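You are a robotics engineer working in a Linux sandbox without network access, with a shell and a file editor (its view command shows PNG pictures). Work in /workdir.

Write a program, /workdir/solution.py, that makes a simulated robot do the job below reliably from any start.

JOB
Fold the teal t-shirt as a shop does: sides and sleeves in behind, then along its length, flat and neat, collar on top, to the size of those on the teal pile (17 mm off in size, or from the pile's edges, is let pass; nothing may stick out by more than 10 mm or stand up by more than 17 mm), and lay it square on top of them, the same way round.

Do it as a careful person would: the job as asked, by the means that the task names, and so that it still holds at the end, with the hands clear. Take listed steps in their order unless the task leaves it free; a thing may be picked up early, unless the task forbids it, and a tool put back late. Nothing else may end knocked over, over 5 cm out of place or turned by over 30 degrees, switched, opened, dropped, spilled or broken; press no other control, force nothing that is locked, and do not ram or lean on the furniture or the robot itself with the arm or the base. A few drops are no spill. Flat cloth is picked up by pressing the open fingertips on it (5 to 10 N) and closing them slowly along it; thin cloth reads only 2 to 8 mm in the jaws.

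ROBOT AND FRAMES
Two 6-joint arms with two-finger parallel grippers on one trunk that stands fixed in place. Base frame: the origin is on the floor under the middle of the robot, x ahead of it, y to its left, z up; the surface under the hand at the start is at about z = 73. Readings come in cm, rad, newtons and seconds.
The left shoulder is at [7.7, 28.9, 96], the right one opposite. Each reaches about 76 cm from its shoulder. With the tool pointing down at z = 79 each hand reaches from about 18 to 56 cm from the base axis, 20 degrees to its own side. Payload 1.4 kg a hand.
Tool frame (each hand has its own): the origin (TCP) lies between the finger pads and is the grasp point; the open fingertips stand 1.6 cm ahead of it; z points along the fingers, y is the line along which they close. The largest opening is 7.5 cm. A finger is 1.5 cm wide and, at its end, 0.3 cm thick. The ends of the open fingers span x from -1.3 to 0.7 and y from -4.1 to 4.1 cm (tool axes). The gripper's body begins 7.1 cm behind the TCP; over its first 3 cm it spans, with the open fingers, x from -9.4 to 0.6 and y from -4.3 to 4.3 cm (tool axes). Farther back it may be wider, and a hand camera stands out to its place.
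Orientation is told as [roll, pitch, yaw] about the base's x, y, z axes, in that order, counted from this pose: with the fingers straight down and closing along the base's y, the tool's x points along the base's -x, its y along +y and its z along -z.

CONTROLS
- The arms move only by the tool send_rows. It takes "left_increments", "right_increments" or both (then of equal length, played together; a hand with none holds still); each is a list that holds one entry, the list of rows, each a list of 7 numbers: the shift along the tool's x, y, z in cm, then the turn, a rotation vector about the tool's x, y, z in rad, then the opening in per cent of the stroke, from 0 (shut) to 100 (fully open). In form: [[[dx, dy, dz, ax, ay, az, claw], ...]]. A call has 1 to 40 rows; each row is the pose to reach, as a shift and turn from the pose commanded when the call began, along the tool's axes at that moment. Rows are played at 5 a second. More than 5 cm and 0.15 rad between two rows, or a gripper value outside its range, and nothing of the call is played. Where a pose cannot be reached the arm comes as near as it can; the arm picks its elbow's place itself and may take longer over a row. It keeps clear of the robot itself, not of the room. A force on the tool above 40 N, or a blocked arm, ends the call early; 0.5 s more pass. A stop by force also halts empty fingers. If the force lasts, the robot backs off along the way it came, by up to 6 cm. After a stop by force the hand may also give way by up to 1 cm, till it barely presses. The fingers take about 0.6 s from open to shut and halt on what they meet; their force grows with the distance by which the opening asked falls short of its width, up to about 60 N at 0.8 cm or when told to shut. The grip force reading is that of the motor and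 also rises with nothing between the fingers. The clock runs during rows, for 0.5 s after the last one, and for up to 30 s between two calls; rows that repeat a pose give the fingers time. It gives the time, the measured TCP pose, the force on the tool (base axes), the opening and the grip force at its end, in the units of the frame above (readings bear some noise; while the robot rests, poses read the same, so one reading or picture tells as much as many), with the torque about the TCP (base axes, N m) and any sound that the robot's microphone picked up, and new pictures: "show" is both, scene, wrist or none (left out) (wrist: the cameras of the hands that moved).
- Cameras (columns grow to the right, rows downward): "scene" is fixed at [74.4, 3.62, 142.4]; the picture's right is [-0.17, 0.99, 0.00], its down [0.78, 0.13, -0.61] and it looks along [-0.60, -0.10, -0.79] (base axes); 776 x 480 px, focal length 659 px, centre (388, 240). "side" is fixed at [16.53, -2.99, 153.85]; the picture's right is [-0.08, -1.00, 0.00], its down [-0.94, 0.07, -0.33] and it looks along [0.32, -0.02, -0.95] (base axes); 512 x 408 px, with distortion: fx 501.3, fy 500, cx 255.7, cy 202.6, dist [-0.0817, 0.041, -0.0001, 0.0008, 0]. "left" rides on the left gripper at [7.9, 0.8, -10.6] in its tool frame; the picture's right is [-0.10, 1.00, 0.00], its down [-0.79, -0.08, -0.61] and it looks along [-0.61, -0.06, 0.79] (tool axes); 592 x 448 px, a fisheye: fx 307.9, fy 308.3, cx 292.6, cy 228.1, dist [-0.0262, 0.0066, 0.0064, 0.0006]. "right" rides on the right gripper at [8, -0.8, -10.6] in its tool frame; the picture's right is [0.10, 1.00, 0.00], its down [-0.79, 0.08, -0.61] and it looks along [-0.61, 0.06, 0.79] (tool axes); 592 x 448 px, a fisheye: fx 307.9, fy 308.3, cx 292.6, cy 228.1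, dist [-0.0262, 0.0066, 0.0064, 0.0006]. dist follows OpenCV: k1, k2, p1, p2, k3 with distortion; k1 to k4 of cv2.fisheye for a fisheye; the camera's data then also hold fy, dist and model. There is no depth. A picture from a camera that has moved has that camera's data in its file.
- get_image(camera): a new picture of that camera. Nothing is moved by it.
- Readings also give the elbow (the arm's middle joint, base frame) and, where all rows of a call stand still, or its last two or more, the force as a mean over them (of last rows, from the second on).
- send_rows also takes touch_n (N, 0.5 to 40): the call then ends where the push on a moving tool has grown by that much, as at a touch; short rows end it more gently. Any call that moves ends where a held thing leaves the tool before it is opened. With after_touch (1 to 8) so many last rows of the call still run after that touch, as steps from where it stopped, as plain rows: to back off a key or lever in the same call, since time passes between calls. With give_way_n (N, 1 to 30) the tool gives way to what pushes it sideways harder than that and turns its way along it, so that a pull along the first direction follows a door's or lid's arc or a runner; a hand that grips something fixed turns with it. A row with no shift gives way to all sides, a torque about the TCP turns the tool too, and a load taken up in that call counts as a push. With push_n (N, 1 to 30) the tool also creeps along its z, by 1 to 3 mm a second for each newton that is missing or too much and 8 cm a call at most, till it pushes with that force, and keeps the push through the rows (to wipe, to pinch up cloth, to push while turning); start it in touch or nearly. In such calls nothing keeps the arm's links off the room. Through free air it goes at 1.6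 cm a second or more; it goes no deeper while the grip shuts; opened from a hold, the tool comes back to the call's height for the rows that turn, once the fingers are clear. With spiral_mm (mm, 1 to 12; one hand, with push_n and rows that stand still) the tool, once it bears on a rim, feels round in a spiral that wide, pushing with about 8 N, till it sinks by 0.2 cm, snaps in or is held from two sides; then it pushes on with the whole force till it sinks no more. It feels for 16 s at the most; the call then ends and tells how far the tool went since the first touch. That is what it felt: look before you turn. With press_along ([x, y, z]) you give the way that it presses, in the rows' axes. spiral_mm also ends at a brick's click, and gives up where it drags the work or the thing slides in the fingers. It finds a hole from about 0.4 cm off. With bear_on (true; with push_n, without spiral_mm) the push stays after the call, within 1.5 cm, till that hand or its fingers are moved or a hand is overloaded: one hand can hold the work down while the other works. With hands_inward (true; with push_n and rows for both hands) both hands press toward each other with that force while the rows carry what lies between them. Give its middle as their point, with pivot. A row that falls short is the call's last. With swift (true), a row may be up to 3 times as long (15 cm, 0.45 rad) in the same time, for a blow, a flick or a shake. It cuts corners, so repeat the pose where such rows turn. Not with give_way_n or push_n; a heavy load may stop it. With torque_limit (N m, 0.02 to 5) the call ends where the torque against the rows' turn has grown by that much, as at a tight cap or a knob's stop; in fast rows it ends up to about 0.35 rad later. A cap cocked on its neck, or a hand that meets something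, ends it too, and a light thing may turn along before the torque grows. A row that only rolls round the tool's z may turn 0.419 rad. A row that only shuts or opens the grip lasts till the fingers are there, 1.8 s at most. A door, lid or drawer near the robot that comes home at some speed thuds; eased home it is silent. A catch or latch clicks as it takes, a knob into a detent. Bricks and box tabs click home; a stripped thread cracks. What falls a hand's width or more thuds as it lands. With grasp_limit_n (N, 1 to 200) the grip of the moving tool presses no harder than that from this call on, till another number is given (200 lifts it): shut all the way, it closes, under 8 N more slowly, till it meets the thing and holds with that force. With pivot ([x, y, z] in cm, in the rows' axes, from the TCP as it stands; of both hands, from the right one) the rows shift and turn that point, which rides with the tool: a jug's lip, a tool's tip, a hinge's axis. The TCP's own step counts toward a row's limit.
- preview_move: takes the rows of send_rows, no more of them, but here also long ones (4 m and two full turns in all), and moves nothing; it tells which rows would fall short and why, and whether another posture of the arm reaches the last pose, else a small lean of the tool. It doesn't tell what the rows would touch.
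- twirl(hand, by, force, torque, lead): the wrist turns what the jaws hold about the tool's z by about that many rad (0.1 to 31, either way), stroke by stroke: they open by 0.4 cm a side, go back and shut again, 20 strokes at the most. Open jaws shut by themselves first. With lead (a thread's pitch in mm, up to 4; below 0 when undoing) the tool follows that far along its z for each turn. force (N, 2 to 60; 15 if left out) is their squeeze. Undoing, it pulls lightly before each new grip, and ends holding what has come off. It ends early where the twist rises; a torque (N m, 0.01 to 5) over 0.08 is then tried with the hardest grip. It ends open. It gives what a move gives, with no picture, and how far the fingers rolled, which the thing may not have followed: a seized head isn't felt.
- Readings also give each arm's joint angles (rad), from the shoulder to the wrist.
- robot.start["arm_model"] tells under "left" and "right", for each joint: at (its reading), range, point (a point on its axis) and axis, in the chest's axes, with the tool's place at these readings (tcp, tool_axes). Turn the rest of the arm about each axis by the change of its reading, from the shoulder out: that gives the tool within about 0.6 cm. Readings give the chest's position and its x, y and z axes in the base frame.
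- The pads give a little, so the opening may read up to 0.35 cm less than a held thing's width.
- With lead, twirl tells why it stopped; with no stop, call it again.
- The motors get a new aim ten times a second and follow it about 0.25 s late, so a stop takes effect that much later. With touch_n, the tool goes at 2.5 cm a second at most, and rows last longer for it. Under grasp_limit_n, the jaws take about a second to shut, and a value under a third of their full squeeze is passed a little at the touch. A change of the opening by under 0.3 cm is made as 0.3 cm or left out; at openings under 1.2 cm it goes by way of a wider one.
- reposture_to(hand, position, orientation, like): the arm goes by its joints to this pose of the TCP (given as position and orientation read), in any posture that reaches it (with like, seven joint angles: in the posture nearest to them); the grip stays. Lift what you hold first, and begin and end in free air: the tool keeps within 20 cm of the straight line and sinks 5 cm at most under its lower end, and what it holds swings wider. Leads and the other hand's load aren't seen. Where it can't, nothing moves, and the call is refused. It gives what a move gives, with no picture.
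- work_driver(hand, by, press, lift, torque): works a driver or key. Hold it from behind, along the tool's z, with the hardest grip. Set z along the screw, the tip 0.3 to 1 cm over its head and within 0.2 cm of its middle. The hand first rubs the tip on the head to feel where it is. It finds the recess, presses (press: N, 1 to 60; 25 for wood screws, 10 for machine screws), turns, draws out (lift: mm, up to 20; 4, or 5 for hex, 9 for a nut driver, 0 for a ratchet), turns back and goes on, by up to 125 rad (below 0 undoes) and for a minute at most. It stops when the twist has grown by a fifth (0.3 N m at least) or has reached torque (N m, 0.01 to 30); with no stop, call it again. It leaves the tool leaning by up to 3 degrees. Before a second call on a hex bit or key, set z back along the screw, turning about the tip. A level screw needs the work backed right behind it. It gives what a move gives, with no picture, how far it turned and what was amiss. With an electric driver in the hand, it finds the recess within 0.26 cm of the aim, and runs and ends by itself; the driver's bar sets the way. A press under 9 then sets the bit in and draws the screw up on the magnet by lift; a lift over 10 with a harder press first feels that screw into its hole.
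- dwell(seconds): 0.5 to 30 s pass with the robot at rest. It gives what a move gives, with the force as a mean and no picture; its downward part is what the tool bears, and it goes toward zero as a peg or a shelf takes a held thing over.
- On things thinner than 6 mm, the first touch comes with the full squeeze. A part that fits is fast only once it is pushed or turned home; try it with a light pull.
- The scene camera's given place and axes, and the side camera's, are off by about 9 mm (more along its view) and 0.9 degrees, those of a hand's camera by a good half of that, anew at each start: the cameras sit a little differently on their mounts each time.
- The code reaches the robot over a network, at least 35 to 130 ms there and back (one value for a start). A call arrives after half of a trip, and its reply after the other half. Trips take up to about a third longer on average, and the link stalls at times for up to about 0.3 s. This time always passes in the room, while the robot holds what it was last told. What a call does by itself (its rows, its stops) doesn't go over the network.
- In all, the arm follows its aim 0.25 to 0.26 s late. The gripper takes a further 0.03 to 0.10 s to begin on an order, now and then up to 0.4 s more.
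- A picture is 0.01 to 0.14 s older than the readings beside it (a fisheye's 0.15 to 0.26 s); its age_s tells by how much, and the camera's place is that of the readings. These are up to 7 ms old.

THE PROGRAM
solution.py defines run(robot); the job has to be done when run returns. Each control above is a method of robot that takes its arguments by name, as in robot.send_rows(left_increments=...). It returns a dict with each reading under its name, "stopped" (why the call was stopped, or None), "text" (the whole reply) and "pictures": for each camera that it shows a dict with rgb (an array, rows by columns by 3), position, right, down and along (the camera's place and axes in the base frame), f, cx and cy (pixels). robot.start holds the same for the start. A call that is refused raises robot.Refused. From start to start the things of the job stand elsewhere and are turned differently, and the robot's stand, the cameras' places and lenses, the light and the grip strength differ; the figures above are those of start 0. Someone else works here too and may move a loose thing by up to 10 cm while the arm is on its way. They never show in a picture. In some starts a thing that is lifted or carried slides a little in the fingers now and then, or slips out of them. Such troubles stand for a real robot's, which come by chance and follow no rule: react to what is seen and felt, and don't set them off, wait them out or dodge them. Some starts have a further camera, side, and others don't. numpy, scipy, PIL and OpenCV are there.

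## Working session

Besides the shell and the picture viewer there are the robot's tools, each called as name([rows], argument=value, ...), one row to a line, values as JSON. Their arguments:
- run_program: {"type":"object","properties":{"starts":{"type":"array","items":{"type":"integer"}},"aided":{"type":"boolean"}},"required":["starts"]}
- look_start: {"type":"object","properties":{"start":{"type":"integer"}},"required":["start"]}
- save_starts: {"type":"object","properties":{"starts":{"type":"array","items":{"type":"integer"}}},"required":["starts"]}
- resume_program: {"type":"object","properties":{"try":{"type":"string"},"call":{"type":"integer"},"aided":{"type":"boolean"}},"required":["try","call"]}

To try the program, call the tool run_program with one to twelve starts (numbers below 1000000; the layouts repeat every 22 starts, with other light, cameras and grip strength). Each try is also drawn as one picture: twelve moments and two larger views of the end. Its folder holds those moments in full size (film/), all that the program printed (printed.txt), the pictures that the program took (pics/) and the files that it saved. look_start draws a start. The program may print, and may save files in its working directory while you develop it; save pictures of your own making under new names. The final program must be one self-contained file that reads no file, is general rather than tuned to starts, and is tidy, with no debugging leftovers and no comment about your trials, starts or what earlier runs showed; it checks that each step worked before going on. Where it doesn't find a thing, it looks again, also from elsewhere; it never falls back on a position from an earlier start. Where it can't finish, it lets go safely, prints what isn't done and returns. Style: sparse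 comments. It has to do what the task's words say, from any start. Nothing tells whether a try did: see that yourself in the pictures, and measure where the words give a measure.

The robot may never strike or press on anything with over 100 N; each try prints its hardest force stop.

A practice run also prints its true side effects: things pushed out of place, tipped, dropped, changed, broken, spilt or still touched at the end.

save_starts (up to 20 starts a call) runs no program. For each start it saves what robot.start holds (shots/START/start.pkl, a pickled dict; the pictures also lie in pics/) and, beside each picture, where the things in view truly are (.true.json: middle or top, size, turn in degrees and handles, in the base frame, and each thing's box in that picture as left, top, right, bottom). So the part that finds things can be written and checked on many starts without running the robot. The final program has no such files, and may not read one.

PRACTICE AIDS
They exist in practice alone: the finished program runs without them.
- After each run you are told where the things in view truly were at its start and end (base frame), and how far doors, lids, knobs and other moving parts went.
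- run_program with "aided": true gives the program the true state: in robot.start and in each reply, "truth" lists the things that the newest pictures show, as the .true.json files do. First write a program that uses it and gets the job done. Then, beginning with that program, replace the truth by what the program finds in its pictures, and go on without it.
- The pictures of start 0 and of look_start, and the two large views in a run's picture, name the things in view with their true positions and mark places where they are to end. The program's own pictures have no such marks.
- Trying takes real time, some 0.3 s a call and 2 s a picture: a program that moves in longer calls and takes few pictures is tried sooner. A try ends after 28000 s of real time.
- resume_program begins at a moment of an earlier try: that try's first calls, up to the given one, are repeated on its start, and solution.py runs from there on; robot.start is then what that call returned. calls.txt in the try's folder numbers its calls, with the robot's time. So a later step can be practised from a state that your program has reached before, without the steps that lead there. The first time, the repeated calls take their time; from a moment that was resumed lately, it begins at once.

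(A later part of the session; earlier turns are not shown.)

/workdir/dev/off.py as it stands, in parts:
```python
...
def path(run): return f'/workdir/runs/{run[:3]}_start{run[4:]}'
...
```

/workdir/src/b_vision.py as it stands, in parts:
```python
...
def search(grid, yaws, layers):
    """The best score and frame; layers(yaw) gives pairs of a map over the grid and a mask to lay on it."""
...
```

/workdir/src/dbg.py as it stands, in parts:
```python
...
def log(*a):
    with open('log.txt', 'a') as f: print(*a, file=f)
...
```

```bash
cd /workdir; cat dev/t20.py dev/t26.py dev/t33.py | cut -c1-260; grep -v "^      \(du\|dv\|view\)" runs/037_start292/log.txt | cut -c1-200 | sed -n 1,200p
```

```text
exec(open('/workdir/dev/off.py').read())
ims=[]
for run in runs(sys.argv[1]):
    k=calls(run,'fold_length')[-1]; gs=[c for c in calls(run,'go_home') if c<k]; tops=[]
    for n in gs:
        J=at(run,n); t=DBG['truth']['teal t-shirt']; tops.append(round(t['top_z']-73,1))
    print(run,tops)
    c=np.array(t['centre']); F=Frame((c[0],c[1],73),0.)
    im,f=ortho(J.views[0],F,(-26,23),(-12.5,12.5),1,12); cv2.putText(im,run+f" #{n} {t['top_z']-73:.1f}",(4,14),0,0.5,(0,255,255),1); ims.append(im)
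sheet(ims,6)
exec(open('/workdir/dev/off.py').read())
def nums(s): return np.array([float(x) for x in re.findall(r'-?\d+\.?\d*(?:e-?\d+)?',s)])
for run in sum((runs(r) for r in sys.argv[1].split(',')),[]):
    T=open(path(run)+'/log.txt').read(); fl=calls(run,'fold_length')
    if len(fl)<2: continue
    fits=re.findall(r'FIT (\w+) (\w+) (\[.*?\]) (\S+) cpu.*?du (\[.*?\]).*?dv (\[.*?\])',T,re.S)
    def shape(f):
        o=Outline(f[1],Frame(nums(f[2]),rad(float(f[3])))); o.offset=np.c_[nums(f[4]),nums(f[5])]; return o
    i=max(i for i,f in enumerate(fits) if f[0]=='fold_length'); a,l,p=shape(fits[i-1]),shape(fits[i]),shape(fits[i+1])
    S=a.axis(0,42); L=l.axis(0,15)
    blk=T[T.index(f'#{fl[-1]-1} pinch'):].split('\n')[1:3]; g=[S.local(nums(b)[:3]) for b in blk]
    blk=T[T.index(f'#{fl[-1]+1} fold_length'):].split('\n')[1:3]; e=[nums(b)[:3] for b in blk]
    c=p.frame(*p.corners[[1,-1]].T); skew=np.degrees(np.arctan2(*(c[0]-c[1])[1::-1]))+90
    J=at(run,fl[-1]); t=DBG['truth']['teal t-shirt']; hem=np.array(t['own_corners'][:2])
    A=p.axis(CREASE,42)
    print(run,'S %.1f Sl %.1f Su %.1f L %.1f'%tuple(np.degrees([S.yaw,a.axis(0,15).yaw,a.axis(25,42).yaw,L.yaw])),'grip',g[0].round(1),g[1].round(1),'du %.1f'%(g[0][0]-g[1][0]),'hem v %.1f'%S.local(L(0,0))[1],'| crease yaw %.1f'%skew,'axis %.1f'%((np.degrees(A
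exec(open('/workdir/dev/off.py').read())
def nums(s): return np.array([float(x) for x in re.findall(r'-?\d+\.?\d*(?:e-?\d+)?',s)])
ims=[]
for run in sum((runs(r) for r in sys.argv[1].split(',')),[]):
  T=open(path(run)+'/log.txt').read()
  for n in calls(run,'scoop')[:1]:
    hs=[k for k in calls(run,'hover') if k<n][-2:]; views=[at(run,k).views[0] for k in hs]; J=at(run,hs[-1])
    p=find_shirt(views,J.pile,['packet']); p.fit(views,(30,15,8,4,3),(0.3,1.)); S=p.middle()
    im,g=ortho(views[0],S,(-15,14),(-13,13),1.5,11); cv2.putText(im,run+f' #{n}',(4,14),0,0.5,(0,255,255),1)
    C=S.local(p.frame(*p.corners.T)); cv2.polylines(im,[np.array([g(*c) for c in C])],True,(0,255,255),1); ims.append(im)
    t=DBG['truth']['teal t-shirt']; print(run,C[1],C[-1],'com',S.local(np.array(t['centre'])),'top',t['top_z'])
sheet(ims,6)
#1 find_pile t=2.0 real=3  
    l [29.61 42.19 99.09] err [-0.39  0.19  0.09] [0.2 0.1 0.4] F [-0.9, 0.3, -4.7] w 0.0 g 44.4
    T [[25.8, -13.2, 73.2], [29.3, 19.9, 73.2], [64.7, 24.8, 73.3], [59.4, -25.4, 73.3]] [70.8, -1.2, 73.2] top 73.8
  FIT find_pile print [47.17 38.98 77.2 ] 14.7 cpu 0.05
      pile true in fit [0.33 2.31] -2.7
#2 go_home t=4.3 real=7  
    l [34.7  21.72 98.83] err [-0.3  -0.28 -0.17] [-0.1  0.6 -0.6] F [-7.2, 2.7, -5.7] w 0.0 g 44.7
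    r [ 34.88 -21.98  99.03] err [-0.12  0.02  0.03] [ 0.4  0.1 -0.1] F [-1.4, 0.6, -3.7] w 0.0 g 44.3
    T [[25.8, -13.2, 73.2], [29.3, 19.9, 73.2], [64.7, 24.8, 73.3], [59.4, -25.4, 73.3]] [70.8, -1.2, 73.2] top 73.8
  FIT find_shirt flat [27.64  3.51 73.  ] -5.6 cpu 0.05
      neck err [-0.    0.45] corners [[-0.2, -16.8], [0.0, 16.5], [34.8, 24.8], [34.4, -25.6]]
      misfit 0.0
#3 drag t=8.1 real=10  
    l [ 30.61 -10.08  75.1 ] err [-0.68  0.34 -0.12] [ 0.9  1.2 -0.2] F [0.8, 0.4, 3.7] w 0.61 g 0.1
    r [ 54.77 -18.5   74.74] err [-0.86 -0.15 -0.4 ] [-0.7  1.4  0.2] F [-11.2, 0.1, 1.6] w 0.61 g 0.1
#4 drag t=10.5 real=24  
    l [ 32.64 -14.3   73.59] err [0.1  0.15 0.16] [-0.2 -0.  -0.2] F [-6.3, 8.8, 6.8] w 0.59 g 0.1
    r [ 56.29 -18.9   73.67] err [-1.99  0.41  0.22] [ 0.9  4.3 -0. ] F [1.8, 0.7, 3.8] w 0.58 g 0.0
#5 go_home t=13.7 real=35  
    l [34.99 22.23 99.26] err [-0.01  0.23  0.26] [-0.3 -0.2  0.2] F [-1.5, -0.6, -4.5] w 0.0 g 45.0
    r [ 35.27 -21.93  99.82] err [0.27 0.07 0.82] [ 0.9 -1.6 -0.1] F [2.7, -0.3, -0.9] w 0.0 g 44.4
    T [[27.3, -17.0, 73.2], [27.3, 15.6, 73.2], [62.1, 24.3, 73.3], [59.8, -25.6, 73.2]] [70.4, -1.1, 73.2] top 74.8
  FIT find_shirt flat [27.47  0.05 73.  ] -0.7 cpu 0.04
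      neck err [0.51 0.62] corners [[0.0, -17.0], [-0.4, 15.5], [34.3, 24.7], [32.6, -25.3]]
      misfit 0.0
#6 fold_side t=18.0 real=43  
    l [59.89 22.95 75.7 ] err [-0.04 -0.04  0.  ] [ 0.1  0.2 -0.3] F [1.5, -1.0, 3.7] w 4.5 g 0.0
    r [30.15 14.59 75.77] err [-0.33  0.21  0.07] [0.3 0.2 0.3] F [-7.0, -10.7, 0.0] w 4.54 g 0.2
    T [[27.3, -17.0, 73.2], [27.3, 15.6, 73.2], [62.1, 24.3, 73.3], [59.8, -25.6, 73.2]] [70.4, -1.1, 73.2] top 74.8
  FIT aim flat [27.14  0.05 73.  ] -0.7 cpu 0.08
      neck err [0.18 0.61] corners [[0.4, -17.1], [-0.0, 15.5], [34.7, 24.7], [33.0, -25.3]]
#7 pinch t=20.8 real=66  
    l [59.1  23.25 72.74] err [-0.45  0.27 -0.65] [0.2 0.8 0. ] F [3.0, 1.2, 9.6] w 4.5 g 0.0
    r [29.95 13.95 73.67] err [-0.23 -0.59  0.63] [-0.9  0.8 -0.2] F [0.3, -3.5, 14.3] w 4.51 g 0.0
#8 pinch t=22.7 real=90  
    l [59.07 22.92 72.7 ] err [-0.48 -0.06 -0.68] [-0.   0.8 -0.2] F [3.4, 0.9, 9.3] w 2.98 g 0.2
    r [30.05 14.28 73.81] err [-0.13 -0.26  0.47] [-0.4  0.4 -0.4] F [5.6, 6.8, 7.4] w 2.94 g 1.1
#9 pinch t=25.7 real=124  
    l [59.25 22.69 72.77] err [-0.3  -0.29 -0.6 ] [-0.1  0.4 -0.2] F [-0.2, 0.4, 9.1] w 1.41 g 0.6
    r [29.99 14.13 73.83] err [-0.19 -0.41  0.5 ] [-0.8  0.2 -0.3] F [-0.4, -1.5, 7.0] w 1.38 g 0.9
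#10 pinch t=32.4 real=198  
    l [59.3  22.68 72.75] err [-0.25 -0.3  -0.61] [-0.1  0.3 -0.2] F [-7.3, -0.1, 10.3] w 0.29 g 9.3
    r [30.05 14.23 73.87] err [-0.13 -0.31  0.56] [-0.7  0.1 -0.3] F [4.5, 8.0, 8.2] w 0.4 g 9.4
#11 pinch t=33.7 real=212  
    l [58.77 20.54 73.3 ] err [-0.75 -0.18 -1.26] [-0.   1.4 -0.2] F [-9.1, 2.6, -0.2] w 0.29 g 9.1
    r [30.08 12.08 74.4 ] err [-0.08 -0.21 -0.43] [-0.5  0.   0.1] F [6.0, 11.7, -2.4] w 0.38 g 9.3
#12 fold_side t=37.6 real=249  
    l [59.08 -1.72 74.75] err [-0.34  0.12 -0.05] [ 0.1  0.9 -0. ] F [-12.1, 8.2, 1.6] w 0.29 g 8.9
    r [30.17  5.79 75.8 ] err [-0.04  0.22  0.38] [ 0.6 -0.3  0.1] F [-0.4, 2.9, 5.4] w 0.38 g 9.0
#13 fold_side t=39.6 real=269  
    l [57.55 -5.03 77.39] err [ 0.17 -0.21 -0.41] [-0.4 -0.4 -0.3] F [14.2, -9.5, -1.2] w 1.58 g 0.0
    r [30.41  2.47 78.46] err [ 0.24 -0.1   0.03] [-0.1 -0.8 -0.2] F [3.0, 4.6, -4.5] w 1.58 g 0.1
#14 go_home t=42.9 real=279  
    l [34.97 22.18 99.31] err [-0.03  0.18  0.31] [ 0.4 -0.8  0.2] F [-0.5, -0.8, -3.8] w 0.0 g 44.5
    r [ 34.68 -22.06  98.8 ] err [-0.32 -0.06 -0.2 ] [ 0.   0.9 -0. ] F [-8.6, -0.8, -4.9] w 0.0 g 40.6
    T [[26.1, -15.2, 73.2], [27.7, 6.5, 75.5], [60.4, -5.4, 75.5], [60.4, -24.8, 73.2]] [69.5, 0.4, 73.2] top 76.4
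  FIT find_shirt half [26.63  1.21 73.  ] -0.8 cpu 0.04
      neck err [0.46 0.21] corners [[-0.3, -16.4], [1.0, 5.3], [33.9, -6.1], [34.1, -25.5]]
      misfit 0.0
#15 fold_side t=47.2 real=285  
    r [ 58.26 -22.55  75.58] err [-0.2   0.04 -0.12] [0.2 0.2 0. ] F [0.8, 1.7, 3.0] w 4.5 g 0.1
    l [ 29.09 -13.46  75.98] err [-0.34 -0.1   0.28] [-0.2  0.1 -0.2] F [-7.8, 15.9, 0.1] w 4.46 g 0.0
    T [[26.1, -15.2, 73.2], [27.7, 6.5, 75.5], [60.4, -5.4, 75.5], [60.4, -24.8, 73.2]] [69.5, 0.4, 73.2] top 76.4
  FIT aim half [26.7   1.65 73.  ] -1.2 cpu 0.08
      neck err [0.55 0.34] corners [[-0.2, -16.9], [0.9, 4.9], [33.8, -6.3], [34.3, -25.7]]
#16 pinch t=50.2 real=303  
    l [ 29.23 -12.64  73.4 ] err [-0.09  0.31  0.2 ] [ 0.6  0.5 -0.1] F [0.3, -3.8, 12.2] w 4.46 g 0.1
    r [ 58.37 -22.34  73.68] err [-0.    0.14  0.33] [ 0.1 -0.1  0.4] F [0.2, 1.3, 11.3] w 4.51 g 0.4
#17 pinch t=52.2 real=326  
    l [ 29.3  -12.65  73.39] err [-0.02  0.3   0.11] [ 0.6  0.4 -0.2] F [0.8, -2.5, 9.4] w 2.91 g 0.7
    r [ 58.33 -22.33  73.77] err [-0.03  0.15  0.27] [ 0.1 -0.   0.4] F [5.2, 3.2, 8.0] w 3.02 g 1.2
#18 pinch t=63.0 real=442  
    l [ 29.16 -12.34  73.45] err [-0.17  0.61  0.18] [ 1.2  0.7 -0.6] F [0.9, -2.1, 10.5] w 1.33 g 0.7
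    r [ 58.32 -22.21  73.85] err [-0.04  0.28  0.36] [ 0.5 -0.   0.6] F [0.2, 2.2, 8.0] w 1.55 g 1.2
#19 pinch t=64.5 real=462  
    l [ 29.16 -12.16  73.48] err [-0.17  0.79  0.22] [ 1.5  0.9 -0.4] F [3.4, -4.8, 10.1] w 0.34 g 57.4
    r [ 58.35 -22.16  73.88] err [-0.01  0.32  0.4 ] [ 0.6 -0.1  0.5] F [1.7, 1.0, 8.2] w 0.35 g 19.9
#20 pinch t=65.9 real=479  
    l [ 29.31 -10.57  74.15] err [-0.06  0.13 -0.41] [0.3 0.4 0.1] F [8.4, -13.1, -2.8] w 0.42 g 10.1
    r [ 58.47 -20.04  75.45] err [0.06 0.19 0.6 ] [ 0.6 -0.4 -0.1] F [-6.8, -1.9, -2.3] w 0.35 g 20.1
#21 fold_side t=69.8 real=529  
    r [58.76  2.39 75.99] err [-0.27 -0.17  0.35] [0.1 0.8 0.1] F [-11.6, -9.7, 3.2] w 0.35 g 19.4
    l [29.57 -4.42 74.8 ] err [-0.    0.15 -0.2 ] [ 0.5 -0.   0.3] F [0.9, -1.2, 3.5] w 0.4 g 9.7
#22 fold_side t=71.8 real=549  
    r [56.86  5.6  78.07] err [-0.23  0.01 -0.57] [-0.2  0.6  0.5] F [12.7, 8.8, -2.6] w 1.57 g 0.1
    l [29.65 -1.59 78.03] err [ 0.01 -0.03  0.03] [ 0.  -0.3 -0.4] F [3.9, -4.2, -4.0] w 1.6 g 0.1
#23 go_home t=75.0 real=557  
    l [34.81 21.95 98.76] err [-0.19 -0.05 -0.24] [-0.4  0.6 -0. ] F [-8.2, 0.6, -5.6] w 0.0 g 44.7
    r [ 34.92 -22.21  99.36] err [-0.08 -0.21  0.36] [-0.2 -1.  -0.1] F [0.0, 0.7, -4.4] w 0.0 g 44.8
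    T [[27.4, -1.7, 74.3], [28.3, 6.6, 75.6], [60.0, -3.8, 75.0], [60.6, 4.6, 75.9]] [69.4, -2.1, 73.2] top 76.4
  FIT find_shirt strip [26.74  0.49 73.  ] -2.7 cpu 0.04
      neck err [0.65 0.53] corners [[0.8, -2.2], [1.3, 6.2], [33.4, -2.7], [33.6, 5.7]]
      misfit 0.0
#24 slide t=77.8 real=560  
    l [36.17  0.14 77.3 ] err [-0.62  0.19 -0.02] [ 1.1  1.1 -0.2] F [0.9, -0.4, 1.8] w 7.39 g 0.1
    r [ 29.83 -36.19  95.25] err [-0.17 -0.19  0.25] [-0.3 -0.3 -0.1] F [6.5, -0.8, 2.9] w 0.0 g 44.4
#25 slide t=81.9 real=588  
    l [29.2  -2.15 73.64] err [ 1.3  -0.75  0.34] [-2.1 -2.8  0.5] F [7.3, -5.9, 2.5] w 7.39 g 0.0
#26 slide t=83.2 real=600  
    l [28.23 -1.51 80.2 ] err [ 0.33 -0.11 -0.1 ] [-0.1 -0.8  0.2] F [0.3, 1.7, -3.3] w 7.39 g 0.0
#27 go_home t=86.0 real=609  
    l [34.85 22.29 99.02] err [-0.15  0.29  0.02] [0.4 0.3 0.2] F [-9.3, 1.0, -4.2] w 0.0 g 43.3
    r [ 34.68 -21.77  98.79] err [-0.32  0.23 -0.21] [0.3 0.5 0.2] F [-7.5, -1.6, -4.4] w 0.0 g 44.1
    T [[20.1, -3.6, 74.4], [21.2, 5.1, 75.8], [53.0, -5.1, 75.0], [53.4, 3.3, 75.9]] [62.4, -3.1, 73.2] top 76.1
  FIT find_shirt strip [19.05 -1.79 73.  ] -1.1 cpu 0.04
      neck err [0.01 0.44] corners [[1.1, -1.8], [2.0, 6.9], [34.0, -2.6], [34.2, 5.8]]
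      misfit 0.0
#28 fold_length t=89.7 real=615  
    l [58.79  6.28 79.58] err [-0.25  0.22  0.08] [0.3 0.2 0.1] F [-13.5, 3.0, 0.6] w 4.61 g 0.1
    r [ 58.85 -10.87  79.29] err [-0.09 -0.18 -0.21] [-0.6  0.2 -0.4] F [-11.4, -1.6, 0.9] w 4.56 g 0.0
    T [[20.1, -3.6, 74.4], [21.2, 5.1, 75.8], [53.0, -5.1, 75.0], [53.4, 3.3, 75.9]] [62.4, -3.1, 73.2] top 76.1
  FIT aim strip [19.42 -1.94 73.  ] -0.4 cpu 0.06
      neck err [0.4  0.84] corners [[0.7, -1.7], [1.7, 7.0], [33.6, -2.9], [33.9, 5.5]]
#29 fold_length t=90.7 real=617  
    l [60.99  5.91 76.55] err [-0.23  0.21  0.05] [0.5 0.5 0.3] F [-13.2, 3.7, 2.1] w 4.61 g 0.1
    r [61.28 -9.88 76.47] err [ 0.06 -0.14 -0.03] [ 0.3 -0.2  0. ] F [-12.7, -4.3, 1.5] w 4.56 g 0.1
#30 pinch t=93.3 real=631  
    l [60.63  6.   72.93] err [-0.59  0.3  -1.06] [ 0.8  0.9 -0.2] F [3.4, -2.0, 7.8] w 4.59 g 0.0
    r [61.05 -9.87 74.49] err [-0.18 -0.13  0.49] [-0.3  0.4 -0.3] F [-1.9, -0.3, 12.8] w 4.54 g 0.0
#31 pinch t=94.5 real=642  
    l [60.64  6.04 72.82] err [-0.57  0.35 -1.11] [ 0.7  1.  -0.3] F [-3.9, 0.6, 7.6] w 3.17 g 0.7
    r [ 61.25 -10.03  74.55] err [ 0.03 -0.29  0.38] [-0.7 -0.2 -0.3] F [1.3, 1.1, 7.7] w 3.04 g 0.8
#32 pinch t=95.8 real=655  
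    l [60.41  5.74 72.87] err [-0.8   0.04 -0.99] [-0.3  1.5 -0.9] F [-4.3, -0.4, 8.5] w 1.47 g 1.6
    r [60.98 -9.96 74.43] err [-0.25 -0.22  0.33] [-0.1  0.4  0. ] F [-5.4, 0.0, 9.1] w 1.31 g 0.7
#33 pinch t=97.5 real=674  
    l [60.43  5.52 72.94] err [-0.78 -0.17 -0.85] [-0.6  1.4 -1.1] F [-7.7, 1.1, 8.7] w 0.4 g 10.6
    r [60.91 -9.66 74.54] err [-0.31  0.08  0.5 ] [0.5 0.5 0.5] F [2.1, 1.4, 10.0] w 0.26 g 9.4
#34 pinch t=98.7 real=686  
    l [59.3   3.95 74.44] err [-0.22 -0.19 -0.55] [ 0.   0.8 -0.4] F [15.5, -4.0, -3.0] w 0.38 g 10.1
    r [59.6  -8.12 75.43] err [ 0.05  0.03 -0.06] [ 0.2 -0.1  0.6] F [13.0, 2.1, -2.3] w 0.22 g 7.9
#35 fold_length t=102.8 real=733  
    l [50.79  4.76 89.38] err [ 0.12  0.04 -0.03] [ 0.1 -0.3  0.1] F [11.6, -2.4, 1.4] w 0.37 g 9.3
    r [50.82 -8.77 89.25] err [ 0.12  0.01 -0.17] [-0.3 -0.4 -0.2] F [10.1, 2.8, 0.3] w 0.22 g 7.5
    T [[35.5, -0.1, 74.4], [36.8, 8.6, 76.0], [48.5, -6.5, 80.1], [45.3, -2.5, 76.0]] [53.9, -3.4, 88.0] top 91.9
  FIT fold_length strip [34.84  1.18 73.  ] 0.5 cpu 0.03
      neck err [24.34  4.96] corners [[0.6, -1.3], [2.0, 7.4], [13.6, -7.8], [10.4, -3.8]]
#36 fold_length t=105.9 real=782  
    l [32.94  7.72 75.27] err [-0.42  0.27 -0.13] [0.7 1.  0.5] F [1.1, 0.2, 2.5] w 0.35 g 8.6
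    r [31.65 -6.59 75.02] err [-0.61 -0.55 -0.38] [-1.5  1.5 -0.5] F [2.0, -1.7, 2.5] w 0.22 g 7.1
#37 fold_length t=108.5 real=812  
    l [31.9  10.77 79.53] err [ 0.2  -0.14  0.13] [-0.3 -0.8 -0.4] F [-1.9, -1.6, -5.0] w 1.76 g 0.0
    r [30.8  -9.35 79.53] err [0.18 0.16 0.13] [ 0.3 -0.8  0.5] F [-1.3, 2.3, -4.1] w 1.82 g 0.1
#38 go_home t=111.8 real=816  
    l [31.89 17.94 91.62] err [-0.2   0.03 -0.1 ] [0.1 0.4 0.2] F [-7.3, -0.1, -3.2] w 0.86 g 0.1
    r [ 32.06 -16.72  91.75] err [-0.29  0.01  0.03] [0.2 0.2 0. ] F [-5.9, 0.1, -3.8] w 0.83 g 0.1
#39 go_home t=114.4 real=821  
    l [35.05 21.89 98.95] err [ 0.05 -0.11 -0.05] [-0.5  0.1  0.1] F [-6.9, 0.7, -5.3] w 0.0 g 45.0
    r [ 35.01 -22.    98.96] err [ 0.01  0.   -0.04] [0.  0.1 0.2] F [-7.6, -0.8, -4.7] w 0.0 g 44.8
    T [[33.4, -0.2, 74.3], [34.1, 8.3, 74.1], [39.2, -4.4, 74.3], [42.1, -2.7, 73.8]] [31.1, -1.3, 73.2] top 77.7
  FIT find_shirt packet [74.53  6.05 73.  ] -170.9 cpu 0.03
      neck err [0.59 0.48] corners [[41.6, -0.4], [39.6, -8.6], [36.5, 4.7], [33.4, 3.5]]
      misfit 0.0
#40 find_pile t=116.8 real=824  
    l [29.62 42.22 98.63] err [-0.38  0.22 -0.37] [0.1 1.1 0.2] F [-6.8, -3.3, -5.1] w 0.0 g 44.4
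    T [[33.4, -0.2, 74.3], [34.1, 8.3, 74.1], [39.2, -4.4, 74.3], [42.1, -2.7, 73.8]] [31.1, -1.3, 73.2] top 77.7
  FIT find_pile print [48.13 40.49 77.2 ] 12.7 cpu 0.05
      pile true in fit [-1.02  1.06] -0.7
#41 slide t=120.6 real=828  
    l [36.58 19.12 90.35] err [-0.3  -0.14 -0.26] [-0.   0.5  0.3] F [-7.9, 4.1, -2.4] w 4.0 g 0.1
    r [ 29.89 -36.26  95.15] err [-0.11 -0.26  0.15] [-0.4 -0.4 -0. ] F [7.2, 0.6, 3.5] w 0.0 g 44.6
#42 slide t=123.6 real=831  
    l [42.05  0.73 77.37] err [-0.56  0.42 -0.25] [ 1.1  1.2 -0.5] F [1.2, -1.0, 2.0] w 7.39 g 0.1
    r [ 29.9  -36.06  94.85] err [-0.1  -0.06 -0.15] [-0.3  0.2  0.1] F [-3.0, 0.4, 0.0] w 0.0 g 44.4
#43 slide t=127.2 real=913  
    l [41.79 -8.2  73.94] err [ 0.78  1.42 -0.03] [ 3.3 -1.9 -0. ] F [4.6, -2.7, 4.6] w 7.39 g 0.2
#44 slide t=130.8 real=1000  
    l [52.75  0.33 73.65] err [-0.37 -0.55 -0.35] [-0.5  0.6 -1.8] F [2.2, -3.3, 4.6] w 7.39 g 0.1
#45 slide t=134.4 real=1072  
    l [59.93 16.03 73.47] err [-0.93 -0.58 -0.62] [-0.5  1.9 -0.9] F [11.3, -5.9, 2.4] w 7.39 g 0.1
#46 slide t=136.0 real=1088  
    l [57.79 15.08 80.08] err [ 0.1  -0.26 -0.11] [-0.3  0.   0. ] F [12.8, -3.4, -0.9] w 7.39 g 0.0
#47 hover t=139.2 real=1092  
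    l [39.56 38.96 97.53] err [-0.03  0.15  0.44] [ 0.4 -0.5  0.4] F [0.1, -0.9, -3.1] w 0.0 g 44.7
    T [[64.4, 7.5, 74.0], [58.2, 1.8, 74.8], [62.8, 14.7, 74.1], [59.5, 15.3, 73.9]] [67.1, 7.2, 73.2] top 76.9
#48 hover t=141.2 real=1095  
    l [43.68 31.29 90.23] err [-0.6  -0.35  0.03] [-0.3  1.3 -0.2] F [-12.1, -1.0, -2.7] w 0.0 g 44.9
    T [[64.4, 7.5, 74.0], [58.2, 1.8, 74.8], [62.8, 14.7, 74.1], [59.5, 15.3, 73.9]] [67.1, 7.2, 73.2] top 76.9
#49 hover t=143.4 real=1098  
    l [43.7  45.07 81.97] err [-0.08  0.25 -0.22] [ 0.1 -0.3  0.3] F [-11.3, -5.1, -0.9] w 0.0 g 44.7
    T [[64.4, 7.5, 74.0], [58.2, 1.8, 74.8], [62.8, 14.7, 74.1], [59.5, 15.3, 73.9]] [67.1, 7.2, 73.2] top 76.9
  FIT survey print [47.4  40.98 77.2 ] 13.1 cpu 0.20
      pile true in fit [-0.41  0.43] -1.1
#50 survey t=144.8 real=1099  
    l [43.89 44.9  89.89] err [-0.09 -0.06 -0.07] [ 1.  -2.6 -0.1] F [-2.1, -0.8, -2.8] w 0.0 g 44.4
#51 hover t=147.7 real=1103  
    l [50.13 18.48 91.81] err [-0.3  -0.46 -0.21] [-0.5  0.5 -0.4] F [-13.1, 3.3, -3.6] w 0.0 g 44.5
    T [[64.4, 7.5, 74.0], [58.2, 1.8, 74.8], [62.8, 14.7, 74.1], [59.5, 15.3, 73.9]] [67.1, 7.2, 73.2] top 76.9
#52 hover t=149.9 real=1106  
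    l [54.45 24.39 80.37] err [-0.26  0.22 -0.36] [0.2 0.4 0.1] F [-12.6, 1.3, -0.5] w 0.0 g 44.9
    T [[64.4, 7.5, 74.0], [58.2, 1.8, 74.8], [62.8, 14.7, 74.1], [59.5, 15.3, 73.9]] [67.1, 7.2, 73.2] top 76.9
  FIT look_beside packet [31.78 33.24 73.  ] -35.8 cpu 0.03
      neck err [-0.11  0.68] corners [[41.5, -1.8], [39.8, -10.1], [36.0, 3.1], [33.0, 1.7]]
#53 slide t=152.2 real=1108  
    l [56.14 14.17 77.18] err [-1.27  0.09 -0.8 ] [ 0.8  2.5 -0.1] F [-2.7, 0.6, 1.0] w 7.42 g 0.1
    r [ 29.98 -36.06  94.9 ] err [-0.02 -0.06 -0.1 ] [-0.2  0.1  0. ] F [-1.7, 0.8, -2.3] w 0.0 g 44.4
#54 slide t=155.7 real=1134  
    l [60.37 16.54 73.53] err [-1.06 -0.63 -0.57] [-0.2  2.2 -0.9] F [9.1, -3.6, 1.9] w 7.41 g 0.0
#55 slide t=157.0 real=1147  
    l [58.38 17.74 80.34] err [ 0.38 -0.15  0.18] [-0.3 -0.8  0.1] F [12.0, -2.3, -0.9] w 7.42 g 0.1
```

```bash
cd /workdir; python3 dev/pp.py 3 592 037_292 2/l,5/l,14/l,14/r,23/l,23/r,39/l,39/r,51/l
```

```text
(no output)
```

View /workdir/dev/m.png

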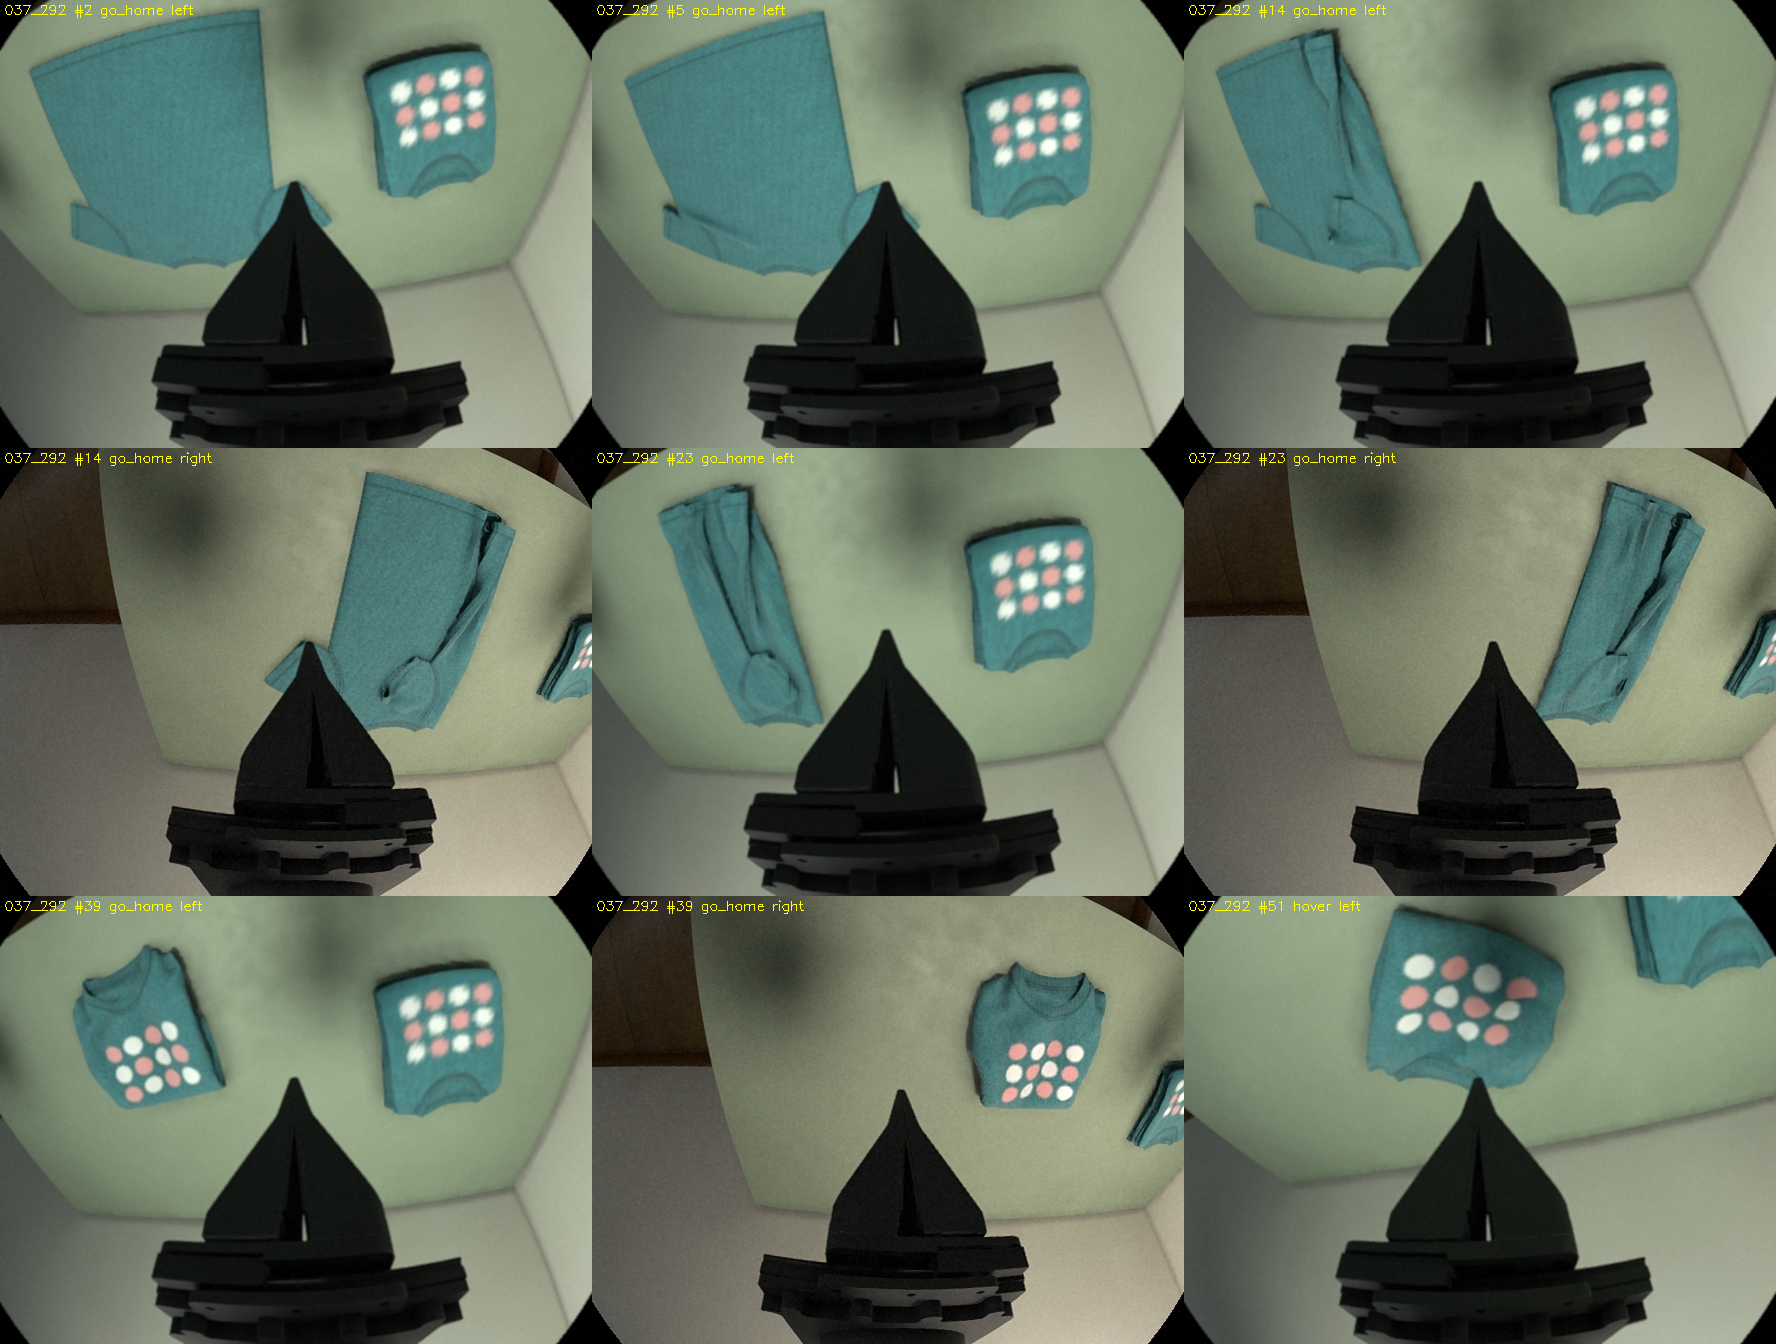

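```bash
cd /workdir; cat > dev/t48.py <<'E'
exec(open('/workdir/dev/off.py').read())
import ast
def nums(s): return np.array([float(x) for x in re.findall(r'-?\d+\.?\d*(?:e-?\d+)?',s)])
for run in sum((runs(r) for r in sys.argv[1].split(',')),[]):
    T=open(path(run)+'/log.txt').read(); out=[]
    blocks=re.split(r'(?m)^(?=#\d+ )',T)
    for i,b in enumerate(blocks):
        if not(b.startswith('#') and b.split()[1]=='fold_side' and 'FIT aim' in b): continue
        stage=re.search(r'FIT aim (\w+)',b).group(1); hand='r' if stage=='flat' else 'l'; k=1 if stage=='flat' else 0; g=1 if stage=='flat' else -1
        hem=np.array(ast.literal_eval(re.search(r'T (\[\[.*?\]\])',b).group(1))[k])
        def H(b):
            m=re.search(r'^ +'+hand+r' \[(.*?)\] err \[(.*?)\].* w (\S+)',b,re.M); return nums(m.group(1)),nums(m.group(2)),float(m.group(3))
        try:
            p,e,w=H(blocks[i+1]); p2,e2,w2=H(blocks[i+4])
            nx=next(c for c in blocks[i+1:] if 'FIT find_shirt' in c); c=ast.literal_eval(re.search(r'corners (\[\[.*\]\])',nx).group(1))[k]; z=ast.literal_eval(re.search(r'T (\[\[.*?\]\])',nx).group(1))[k][2]-73
        except Exception as ex: out.append('--'); continue
        out.append('%s outer-edge %5.1f du %4.1f ez %5.2f ev %5.2f drift %5.2f w %.2f -> v %5.1f z %.1f'%(hand,g*(p[1]-hem[1])+2.25,p[0]-hem[0],e[2],g*e[1],g*(p2[1]-p[1]),w2,g*c[1],z))
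    print(run.ljust(8),' | '.join(out))
E
python3 dev/t48.py 034,035,036,037
```

```text
034_0    r outer-edge   1.1 du  2.8 ez  0.44 ev  0.05 drift -9.59 w 0.34 -> v   2.4 z 1.3 | l outer-edge   0.7 du  3.0 ez  0.42 ev -0.03 drift -10.00 w 0.40 -> v   3.0 z 1.4
034_25   r outer-edge  -0.2 du  2.4 ez -0.07 ev  0.00 drift -9.61 w 0.30 -> v   2.0 z 1.4 | l outer-edge   1.5 du  2.9 ez  0.59 ev -0.02 drift -9.34 w 0.33 -> v   1.9 z 1.6
034_48   r outer-edge   1.1 du  2.9 ez  0.36 ev -0.06 drift -9.79 w 0.34 -> v   2.9 z 1.8 | l outer-edge   0.6 du  2.9 ez  0.46 ev  0.02 drift -10.36 w 0.34 -> v   3.1 z 2.2
034_77   r outer-edge   0.3 du  3.1 ez  0.25 ev -0.11 drift -9.62 w 0.35 -> v   2.1 z 1.5 | l outer-edge   1.2 du  2.8 ez  0.41 ev -0.30 drift -9.21 w 0.38 -> v   3.6 z 2.6
034_100  r outer-edge   0.4 du  3.4 ez -0.19 ev -0.12 drift -9.06 w 0.43 -> v   1.5 z 2.4 | l outer-edge   1.4 du  3.1 ez  0.31 ev  0.11 drift -2.48 w 0.34 -> v   2.7 z 1.3
034_129  r outer-edge   0.7 du  2.7 ez  0.79 ev -0.45 drift -9.20 w 0.43 -> v   5.3 z 2.5 | l outer-edge   0.2 du  3.2 ez  0.26 ev -0.15 drift -8.58 w 0.38 -> v   1.9 z 1.1
034_149  r outer-edge   0.3 du  3.3 ez  0.18 ev -0.18 drift -2.53 w 0.36 -> v   1.4 z 1.4 | l outer-edge   1.4 du  3.0 ez  0.31 ev  0.00 drift -9.54 w 0.40 -> v   2.4 z 1.9
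034_175  r outer-edge   1.0 du  3.0 ez  0.41 ev  0.05 drift -9.61 w 0.36 -> v   3.8 z 1.6 | l outer-edge   0.7 du  2.9 ez  0.40 ev -0.17 drift -10.47 w 0.38 -> v   2.6 z 1.3
034_184  r outer-edge   0.0 du  2.8 ez  0.23 ev -0.59 drift -9.28 w 0.30 -> v   0.7 z 1.8 | l outer-edge   0.9 du  3.1 ez  0.17 ev -0.13 drift -8.72 w 0.35 -> v   3.3 z 2.0
034_207  r outer-edge   1.1 du  3.1 ez  0.23 ev  0.02 drift -9.90 w 0.33 -> v   1.4 z 2.2 | l outer-edge   0.6 du  3.4 ez  0.19 ev -0.10 drift -8.78 w 0.36 -> v   2.8 z 2.4
034_235  r outer-edge   0.9 du  2.7 ez  0.36 ev -0.21 drift -9.66 w 0.34 -> v   2.0 z 1.7 | l outer-edge  -0.3 du  3.0 ez -0.19 ev -0.56 drift -8.23 w 0.31 -> v   2.0 z 1.6
034_247  r outer-edge   0.3 du  2.8 ez  0.35 ev -0.39 drift -9.03 w 0.35 -> v   1.8 z 1.5 | l outer-edge   0.8 du  3.2 ez  0.30 ev -0.11 drift -2.52 w 0.35 -> v   1.7 z 1.7
035_2    r outer-edge   0.4 du  2.4 ez  0.36 ev -0.44 drift -0.62 w 0.37 -> v   2.6 z 1.7 | l outer-edge   1.3 du  3.4 ez  0.42 ev  0.05 drift -0.77 w 0.48 -> v   2.6 z 1.5
035_20   r outer-edge   1.1 du  2.9 ez  0.33 ev -0.03 drift -0.90 w 0.53 -> v   2.8 z 2.3 | l outer-edge   0.8 du  3.1 ez  0.29 ev  0.02 drift -0.97 w 0.40 -> v   3.4 z 1.6
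035_45   
035_72   r outer-edge   1.3 du  2.7 ez  0.59 ev -0.05 drift -0.09 w 0.37 -> v   4.1 z 3.0 | l outer-edge  -0.2 du  3.4 ez  0.24 ev -0.41 drift -0.26 w 0.34 -> v   3.0 z 1.5
035_73   r outer-edge   1.5 du  3.1 ez  0.46 ev  0.31 drift -1.14 w 0.36 -> v   2.8 z 1.6 | l outer-edge   0.1 du  2.5 ez  0.15 ev -0.48 drift -0.54 w 0.52 -> v   2.8 z 1.8
035_76   r outer-edge   1.3 du  3.1 ez  0.46 ev  0.08 drift -0.65 w 0.44 -> v   2.0 z 1.5 | l outer-edge   0.8 du  3.1 ez  0.43 ev -0.11 drift -1.05 w 0.39 -> v   3.3 z 1.3
035_77   r outer-edge   0.3 du  2.9 ez  0.27 ev -0.10 drift -0.85 w 0.48 -> v   2.2 z 1.5 | l outer-edge   1.4 du  3.0 ez  0.54 ev -0.15 drift -0.07 w 0.54 -> v   3.5 z 2.0
035_79   r outer-edge   0.9 du  2.8 ez  0.33 ev -0.07 drift -0.83 w 0.35 -> v   3.5 z 1.7 | l outer-edge   1.0 du  3.1 ez  0.40 ev -0.21 drift -0.61 w 0.53 -> v   3.2 z 1.7
035_100  r outer-edge  -0.1 du  3.0 ez -0.22 ev -0.56 drift -0.95 w 0.62 -> v   2.4 z 1.5 | l outer-edge   1.2 du  3.0 ez  0.33 ev -0.00 drift -1.12 w 0.37 -> v   2.1 z 1.5
035_124  r outer-edge   0.5 du  3.0 ez  0.39 ev -0.18 drift -0.91 w 0.34 -> v   1.6 z 1.6 | l outer-edge   0.7 du  2.9 ez  0.20 ev -0.19 drift -0.74 w 0.38 -> v   2.8 z 1.9
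035_126  r outer-edge   0.5 du  2.8 ez  0.21 ev -0.13 drift -0.86 w 0.39 -> v   2.6 z 1.4 | l outer-edge   0.3 du  2.8 ez  0.37 ev -0.43 drift -0.52 w 0.55 -> v   0.7 z 1.6
035_128  --
036_2    r outer-edge   0.5 du  2.5 ez  0.24 ev -0.33 drift -0.77 w 0.52 -> v   1.9 z 1.5 | l outer-edge   0.6 du  2.8 ez  0.45 ev -0.33 drift -0.07 w 0.44 -> v   1.8 z 1.3
036_45   r outer-edge   0.3 du  2.8 ez  0.23 ev -0.16 drift -0.76 w 0.50 -> v   1.6 z 1.6 | l outer-edge   0.9 du  2.9 ez  0.51 ev -0.05 drift -0.68 w 0.50 -> v   2.7 z 2.0
036_73   r outer-edge   1.4 du  2.9 ez  0.46 ev  0.18 drift -1.05 w 0.40 -> v   2.6 z 1.7 | l outer-edge   0.5 du  2.7 ez  0.18 ev -0.10 drift -0.71 w 0.56 -> v   1.1 z 1.4
036_77   r outer-edge   0.3 du  3.0 ez  0.27 ev -0.09 drift -0.74 w 0.35 -> v   1.9 z 1.4 | l outer-edge   1.2 du  2.9 ez  0.46 ev -0.35 drift -0.58 w 0.35 -> v   2.0 z 1.8
036_124  r outer-edge   0.6 du  3.1 ez  0.33 ev -0.13 drift -0.88 w 0.38 -> v   1.6 z 1.5 | l outer-edge   1.0 du  3.4 ez  0.39 ev  0.01 drift  0.09 w 0.46 -> v   3.1 z 1.8
036_128  r outer-edge   0.7 du  3.9 ez  0.03 ev  0.04 drift -1.16 w 0.51 -> v   2.9 z 2.5 | l outer-edge   0.5 du  2.5 ez  0.43 ev -0.44 drift  0.47 w 0.51 -> v   1.7 z 2.4
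036_269  r outer-edge   0.6 du  3.2 ez  0.44 ev -0.14 drift -0.39 w 0.35 -> v   1.5 z 1.5 | l outer-edge   0.7 du  3.1 ez  0.29 ev -0.35 drift -0.51 w 0.50 -> v   2.7 z 1.8
036_272  r outer-edge   0.0 du  3.0 ez  0.34 ev -0.63 drift  0.29 w 0.62 -> v   0.8 z 1.1 | l outer-edge   0.6 du  2.7 ez  0.29 ev -0.36 drift  0.17 w 0.40 -> v   2.0 z 1.8
036_277  r outer-edge   1.1 du  2.9 ez  0.24 ev -0.10 drift -0.85 w 0.48 -> v   3.2 z 2.3 | l outer-edge   1.4 du  2.9 ez  0.46 ev  0.11 drift -1.09 w 0.42 -> v   3.4 z 1.2
036_281  r outer-edge   0.4 du  3.2 ez  0.13 ev  0.04 drift -1.24 w 0.48 -> v   2.0 z 1.4 | l outer-edge   1.0 du  2.8 ez  0.24 ev -0.26 drift -0.55 w 0.41 -> v   2.5 z 1.0
036_283  r outer-edge   1.0 du  2.8 ez  0.77 ev -0.21 drift  0.10 w 0.38 -> v   0.7 z 2.5 | l outer-edge   0.2 du  3.1 ez  0.42 ev -0.39 drift -0.26 w 0.59 -> v   3.3 z 2.1
036_285  r outer-edge   0.7 du  2.9 ez  0.34 ev -0.21 drift -0.62 w 0.35 -> v   1.8 z 1.6 | l outer-edge   0.9 du  3.0 ez  0.42 ev -0.04 drift -0.75 w 0.35 -> v   3.1 z 1.8
037_286  r outer-edge   1.4 du  2.9 ez  0.47 ev  0.35 drift -0.96 w 0.35 -> v   3.2 z 2.1 | l outer-edge   0.7 du  3.0 ez  0.49 ev -0.16 drift -0.47 w 0.40 -> v   1.9 z 1.9
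037_289  r outer-edge  -0.3 du  2.5 ez -0.11 ev -0.09 drift -0.82 w 0.38 -> v   2.6 z 1.2 | l outer-edge   1.6 du  3.2 ez  0.63 ev  0.05 drift -0.57 w 0.45 -> v   3.7 z 2.5
037_290  r outer-edge   1.2 du  2.9 ez  0.41 ev -0.02 drift -1.03 w 0.36 -> v   3.3 z 2.0 | l outer-edge   0.5 du  3.2 ez  0.42 ev -0.07 drift -0.57 w 0.41 -> v   3.1 z 2.8
037_292  r outer-edge   0.6 du  2.6 ez  0.63 ev -0.59 drift  0.28 w 0.40 -> v   5.3 z 2.5 | l outer-edge  -0.3 du  3.1 ez  0.20 ev -0.31 drift -0.48 w 0.34 -> v   2.2 z 1.3
037_293  r outer-edge   1.5 du  3.1 ez  0.50 ev  0.22 drift -1.00 w 0.38 -> v   3.5 z 1.4 | l outer-edge   0.5 du  3.0 ez  0.24 ev  0.03 drift -0.95 w 0.38 -> v   2.5 z 1.4
037_295  r outer-edge   0.9 du  2.7 ez  0.23 ev -0.18 drift -0.96 w 0.55 -> v   1.5 z 1.6 | l outer-edge   0.4 du  3.3 ez  0.13 ev -0.13 drift -0.52 w 0.48 -> v   1.9 z 1.6
037_296  r outer-edge   1.6 du  3.4 ez  0.53 ev  0.17 drift -0.99 w 0.95 -> v   4.0 z 1.7 | l outer-edge   0.8 du  3.3 ez  0.45 ev  0.09 drift -0.74 w 0.40 -> v   2.7 z 1.6
037_297  r outer-edge   0.2 du  2.8 ez  0.30 ev -0.18 drift -0.80 w 0.35 -> v   1.9 z 1.5 | l outer-edge   1.5 du  3.2 ez  0.46 ev -0.06 drift -0.71 w 0.42 -> v   3.2 z 2.5
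037_298  r outer-edge   0.1 du  2.9 ez -0.19 ev -0.44 drift -0.89 w 0.37 -> v   1.6 z 1.6 | l outer-edge   1.4 du  2.9 ez  0.35 ev  0.14 drift -0.92 w 0.34 -> v   3.3 z 2.6
037_301  r outer-edge   1.2 du  2.8 ez  0.39 ev  0.10 drift -1.03 w 0.35 -> v   2.2 z 1.8 | l outer-edge  -0.1 du  3.0 ez -0.11 ev -0.50 drift -0.86 w 0.59 -> v   2.0 z 1.7
037_302  r outer-edge   0.4 du  2.8 ez  0.27 ev -0.25 drift -0.44 w 0.52 -> v   2.2 z 1.9 | l outer-edge   0.8 du  3.2 ez  0.46 ev  0.04 drift -0.90 w 0.44 -> v   2.0 z 1.7
037_306  r outer-edge   0.9 du  2.8 ez  0.18 ev -0.15 drift -0.96 w 0.36 -> v   2.2 z 2.6 | l outer-edge   1.1 du  3.1 ez  0.34 ev  0.18 drift -0.97 w 0.51 -> v   3.4 z 1.5
```

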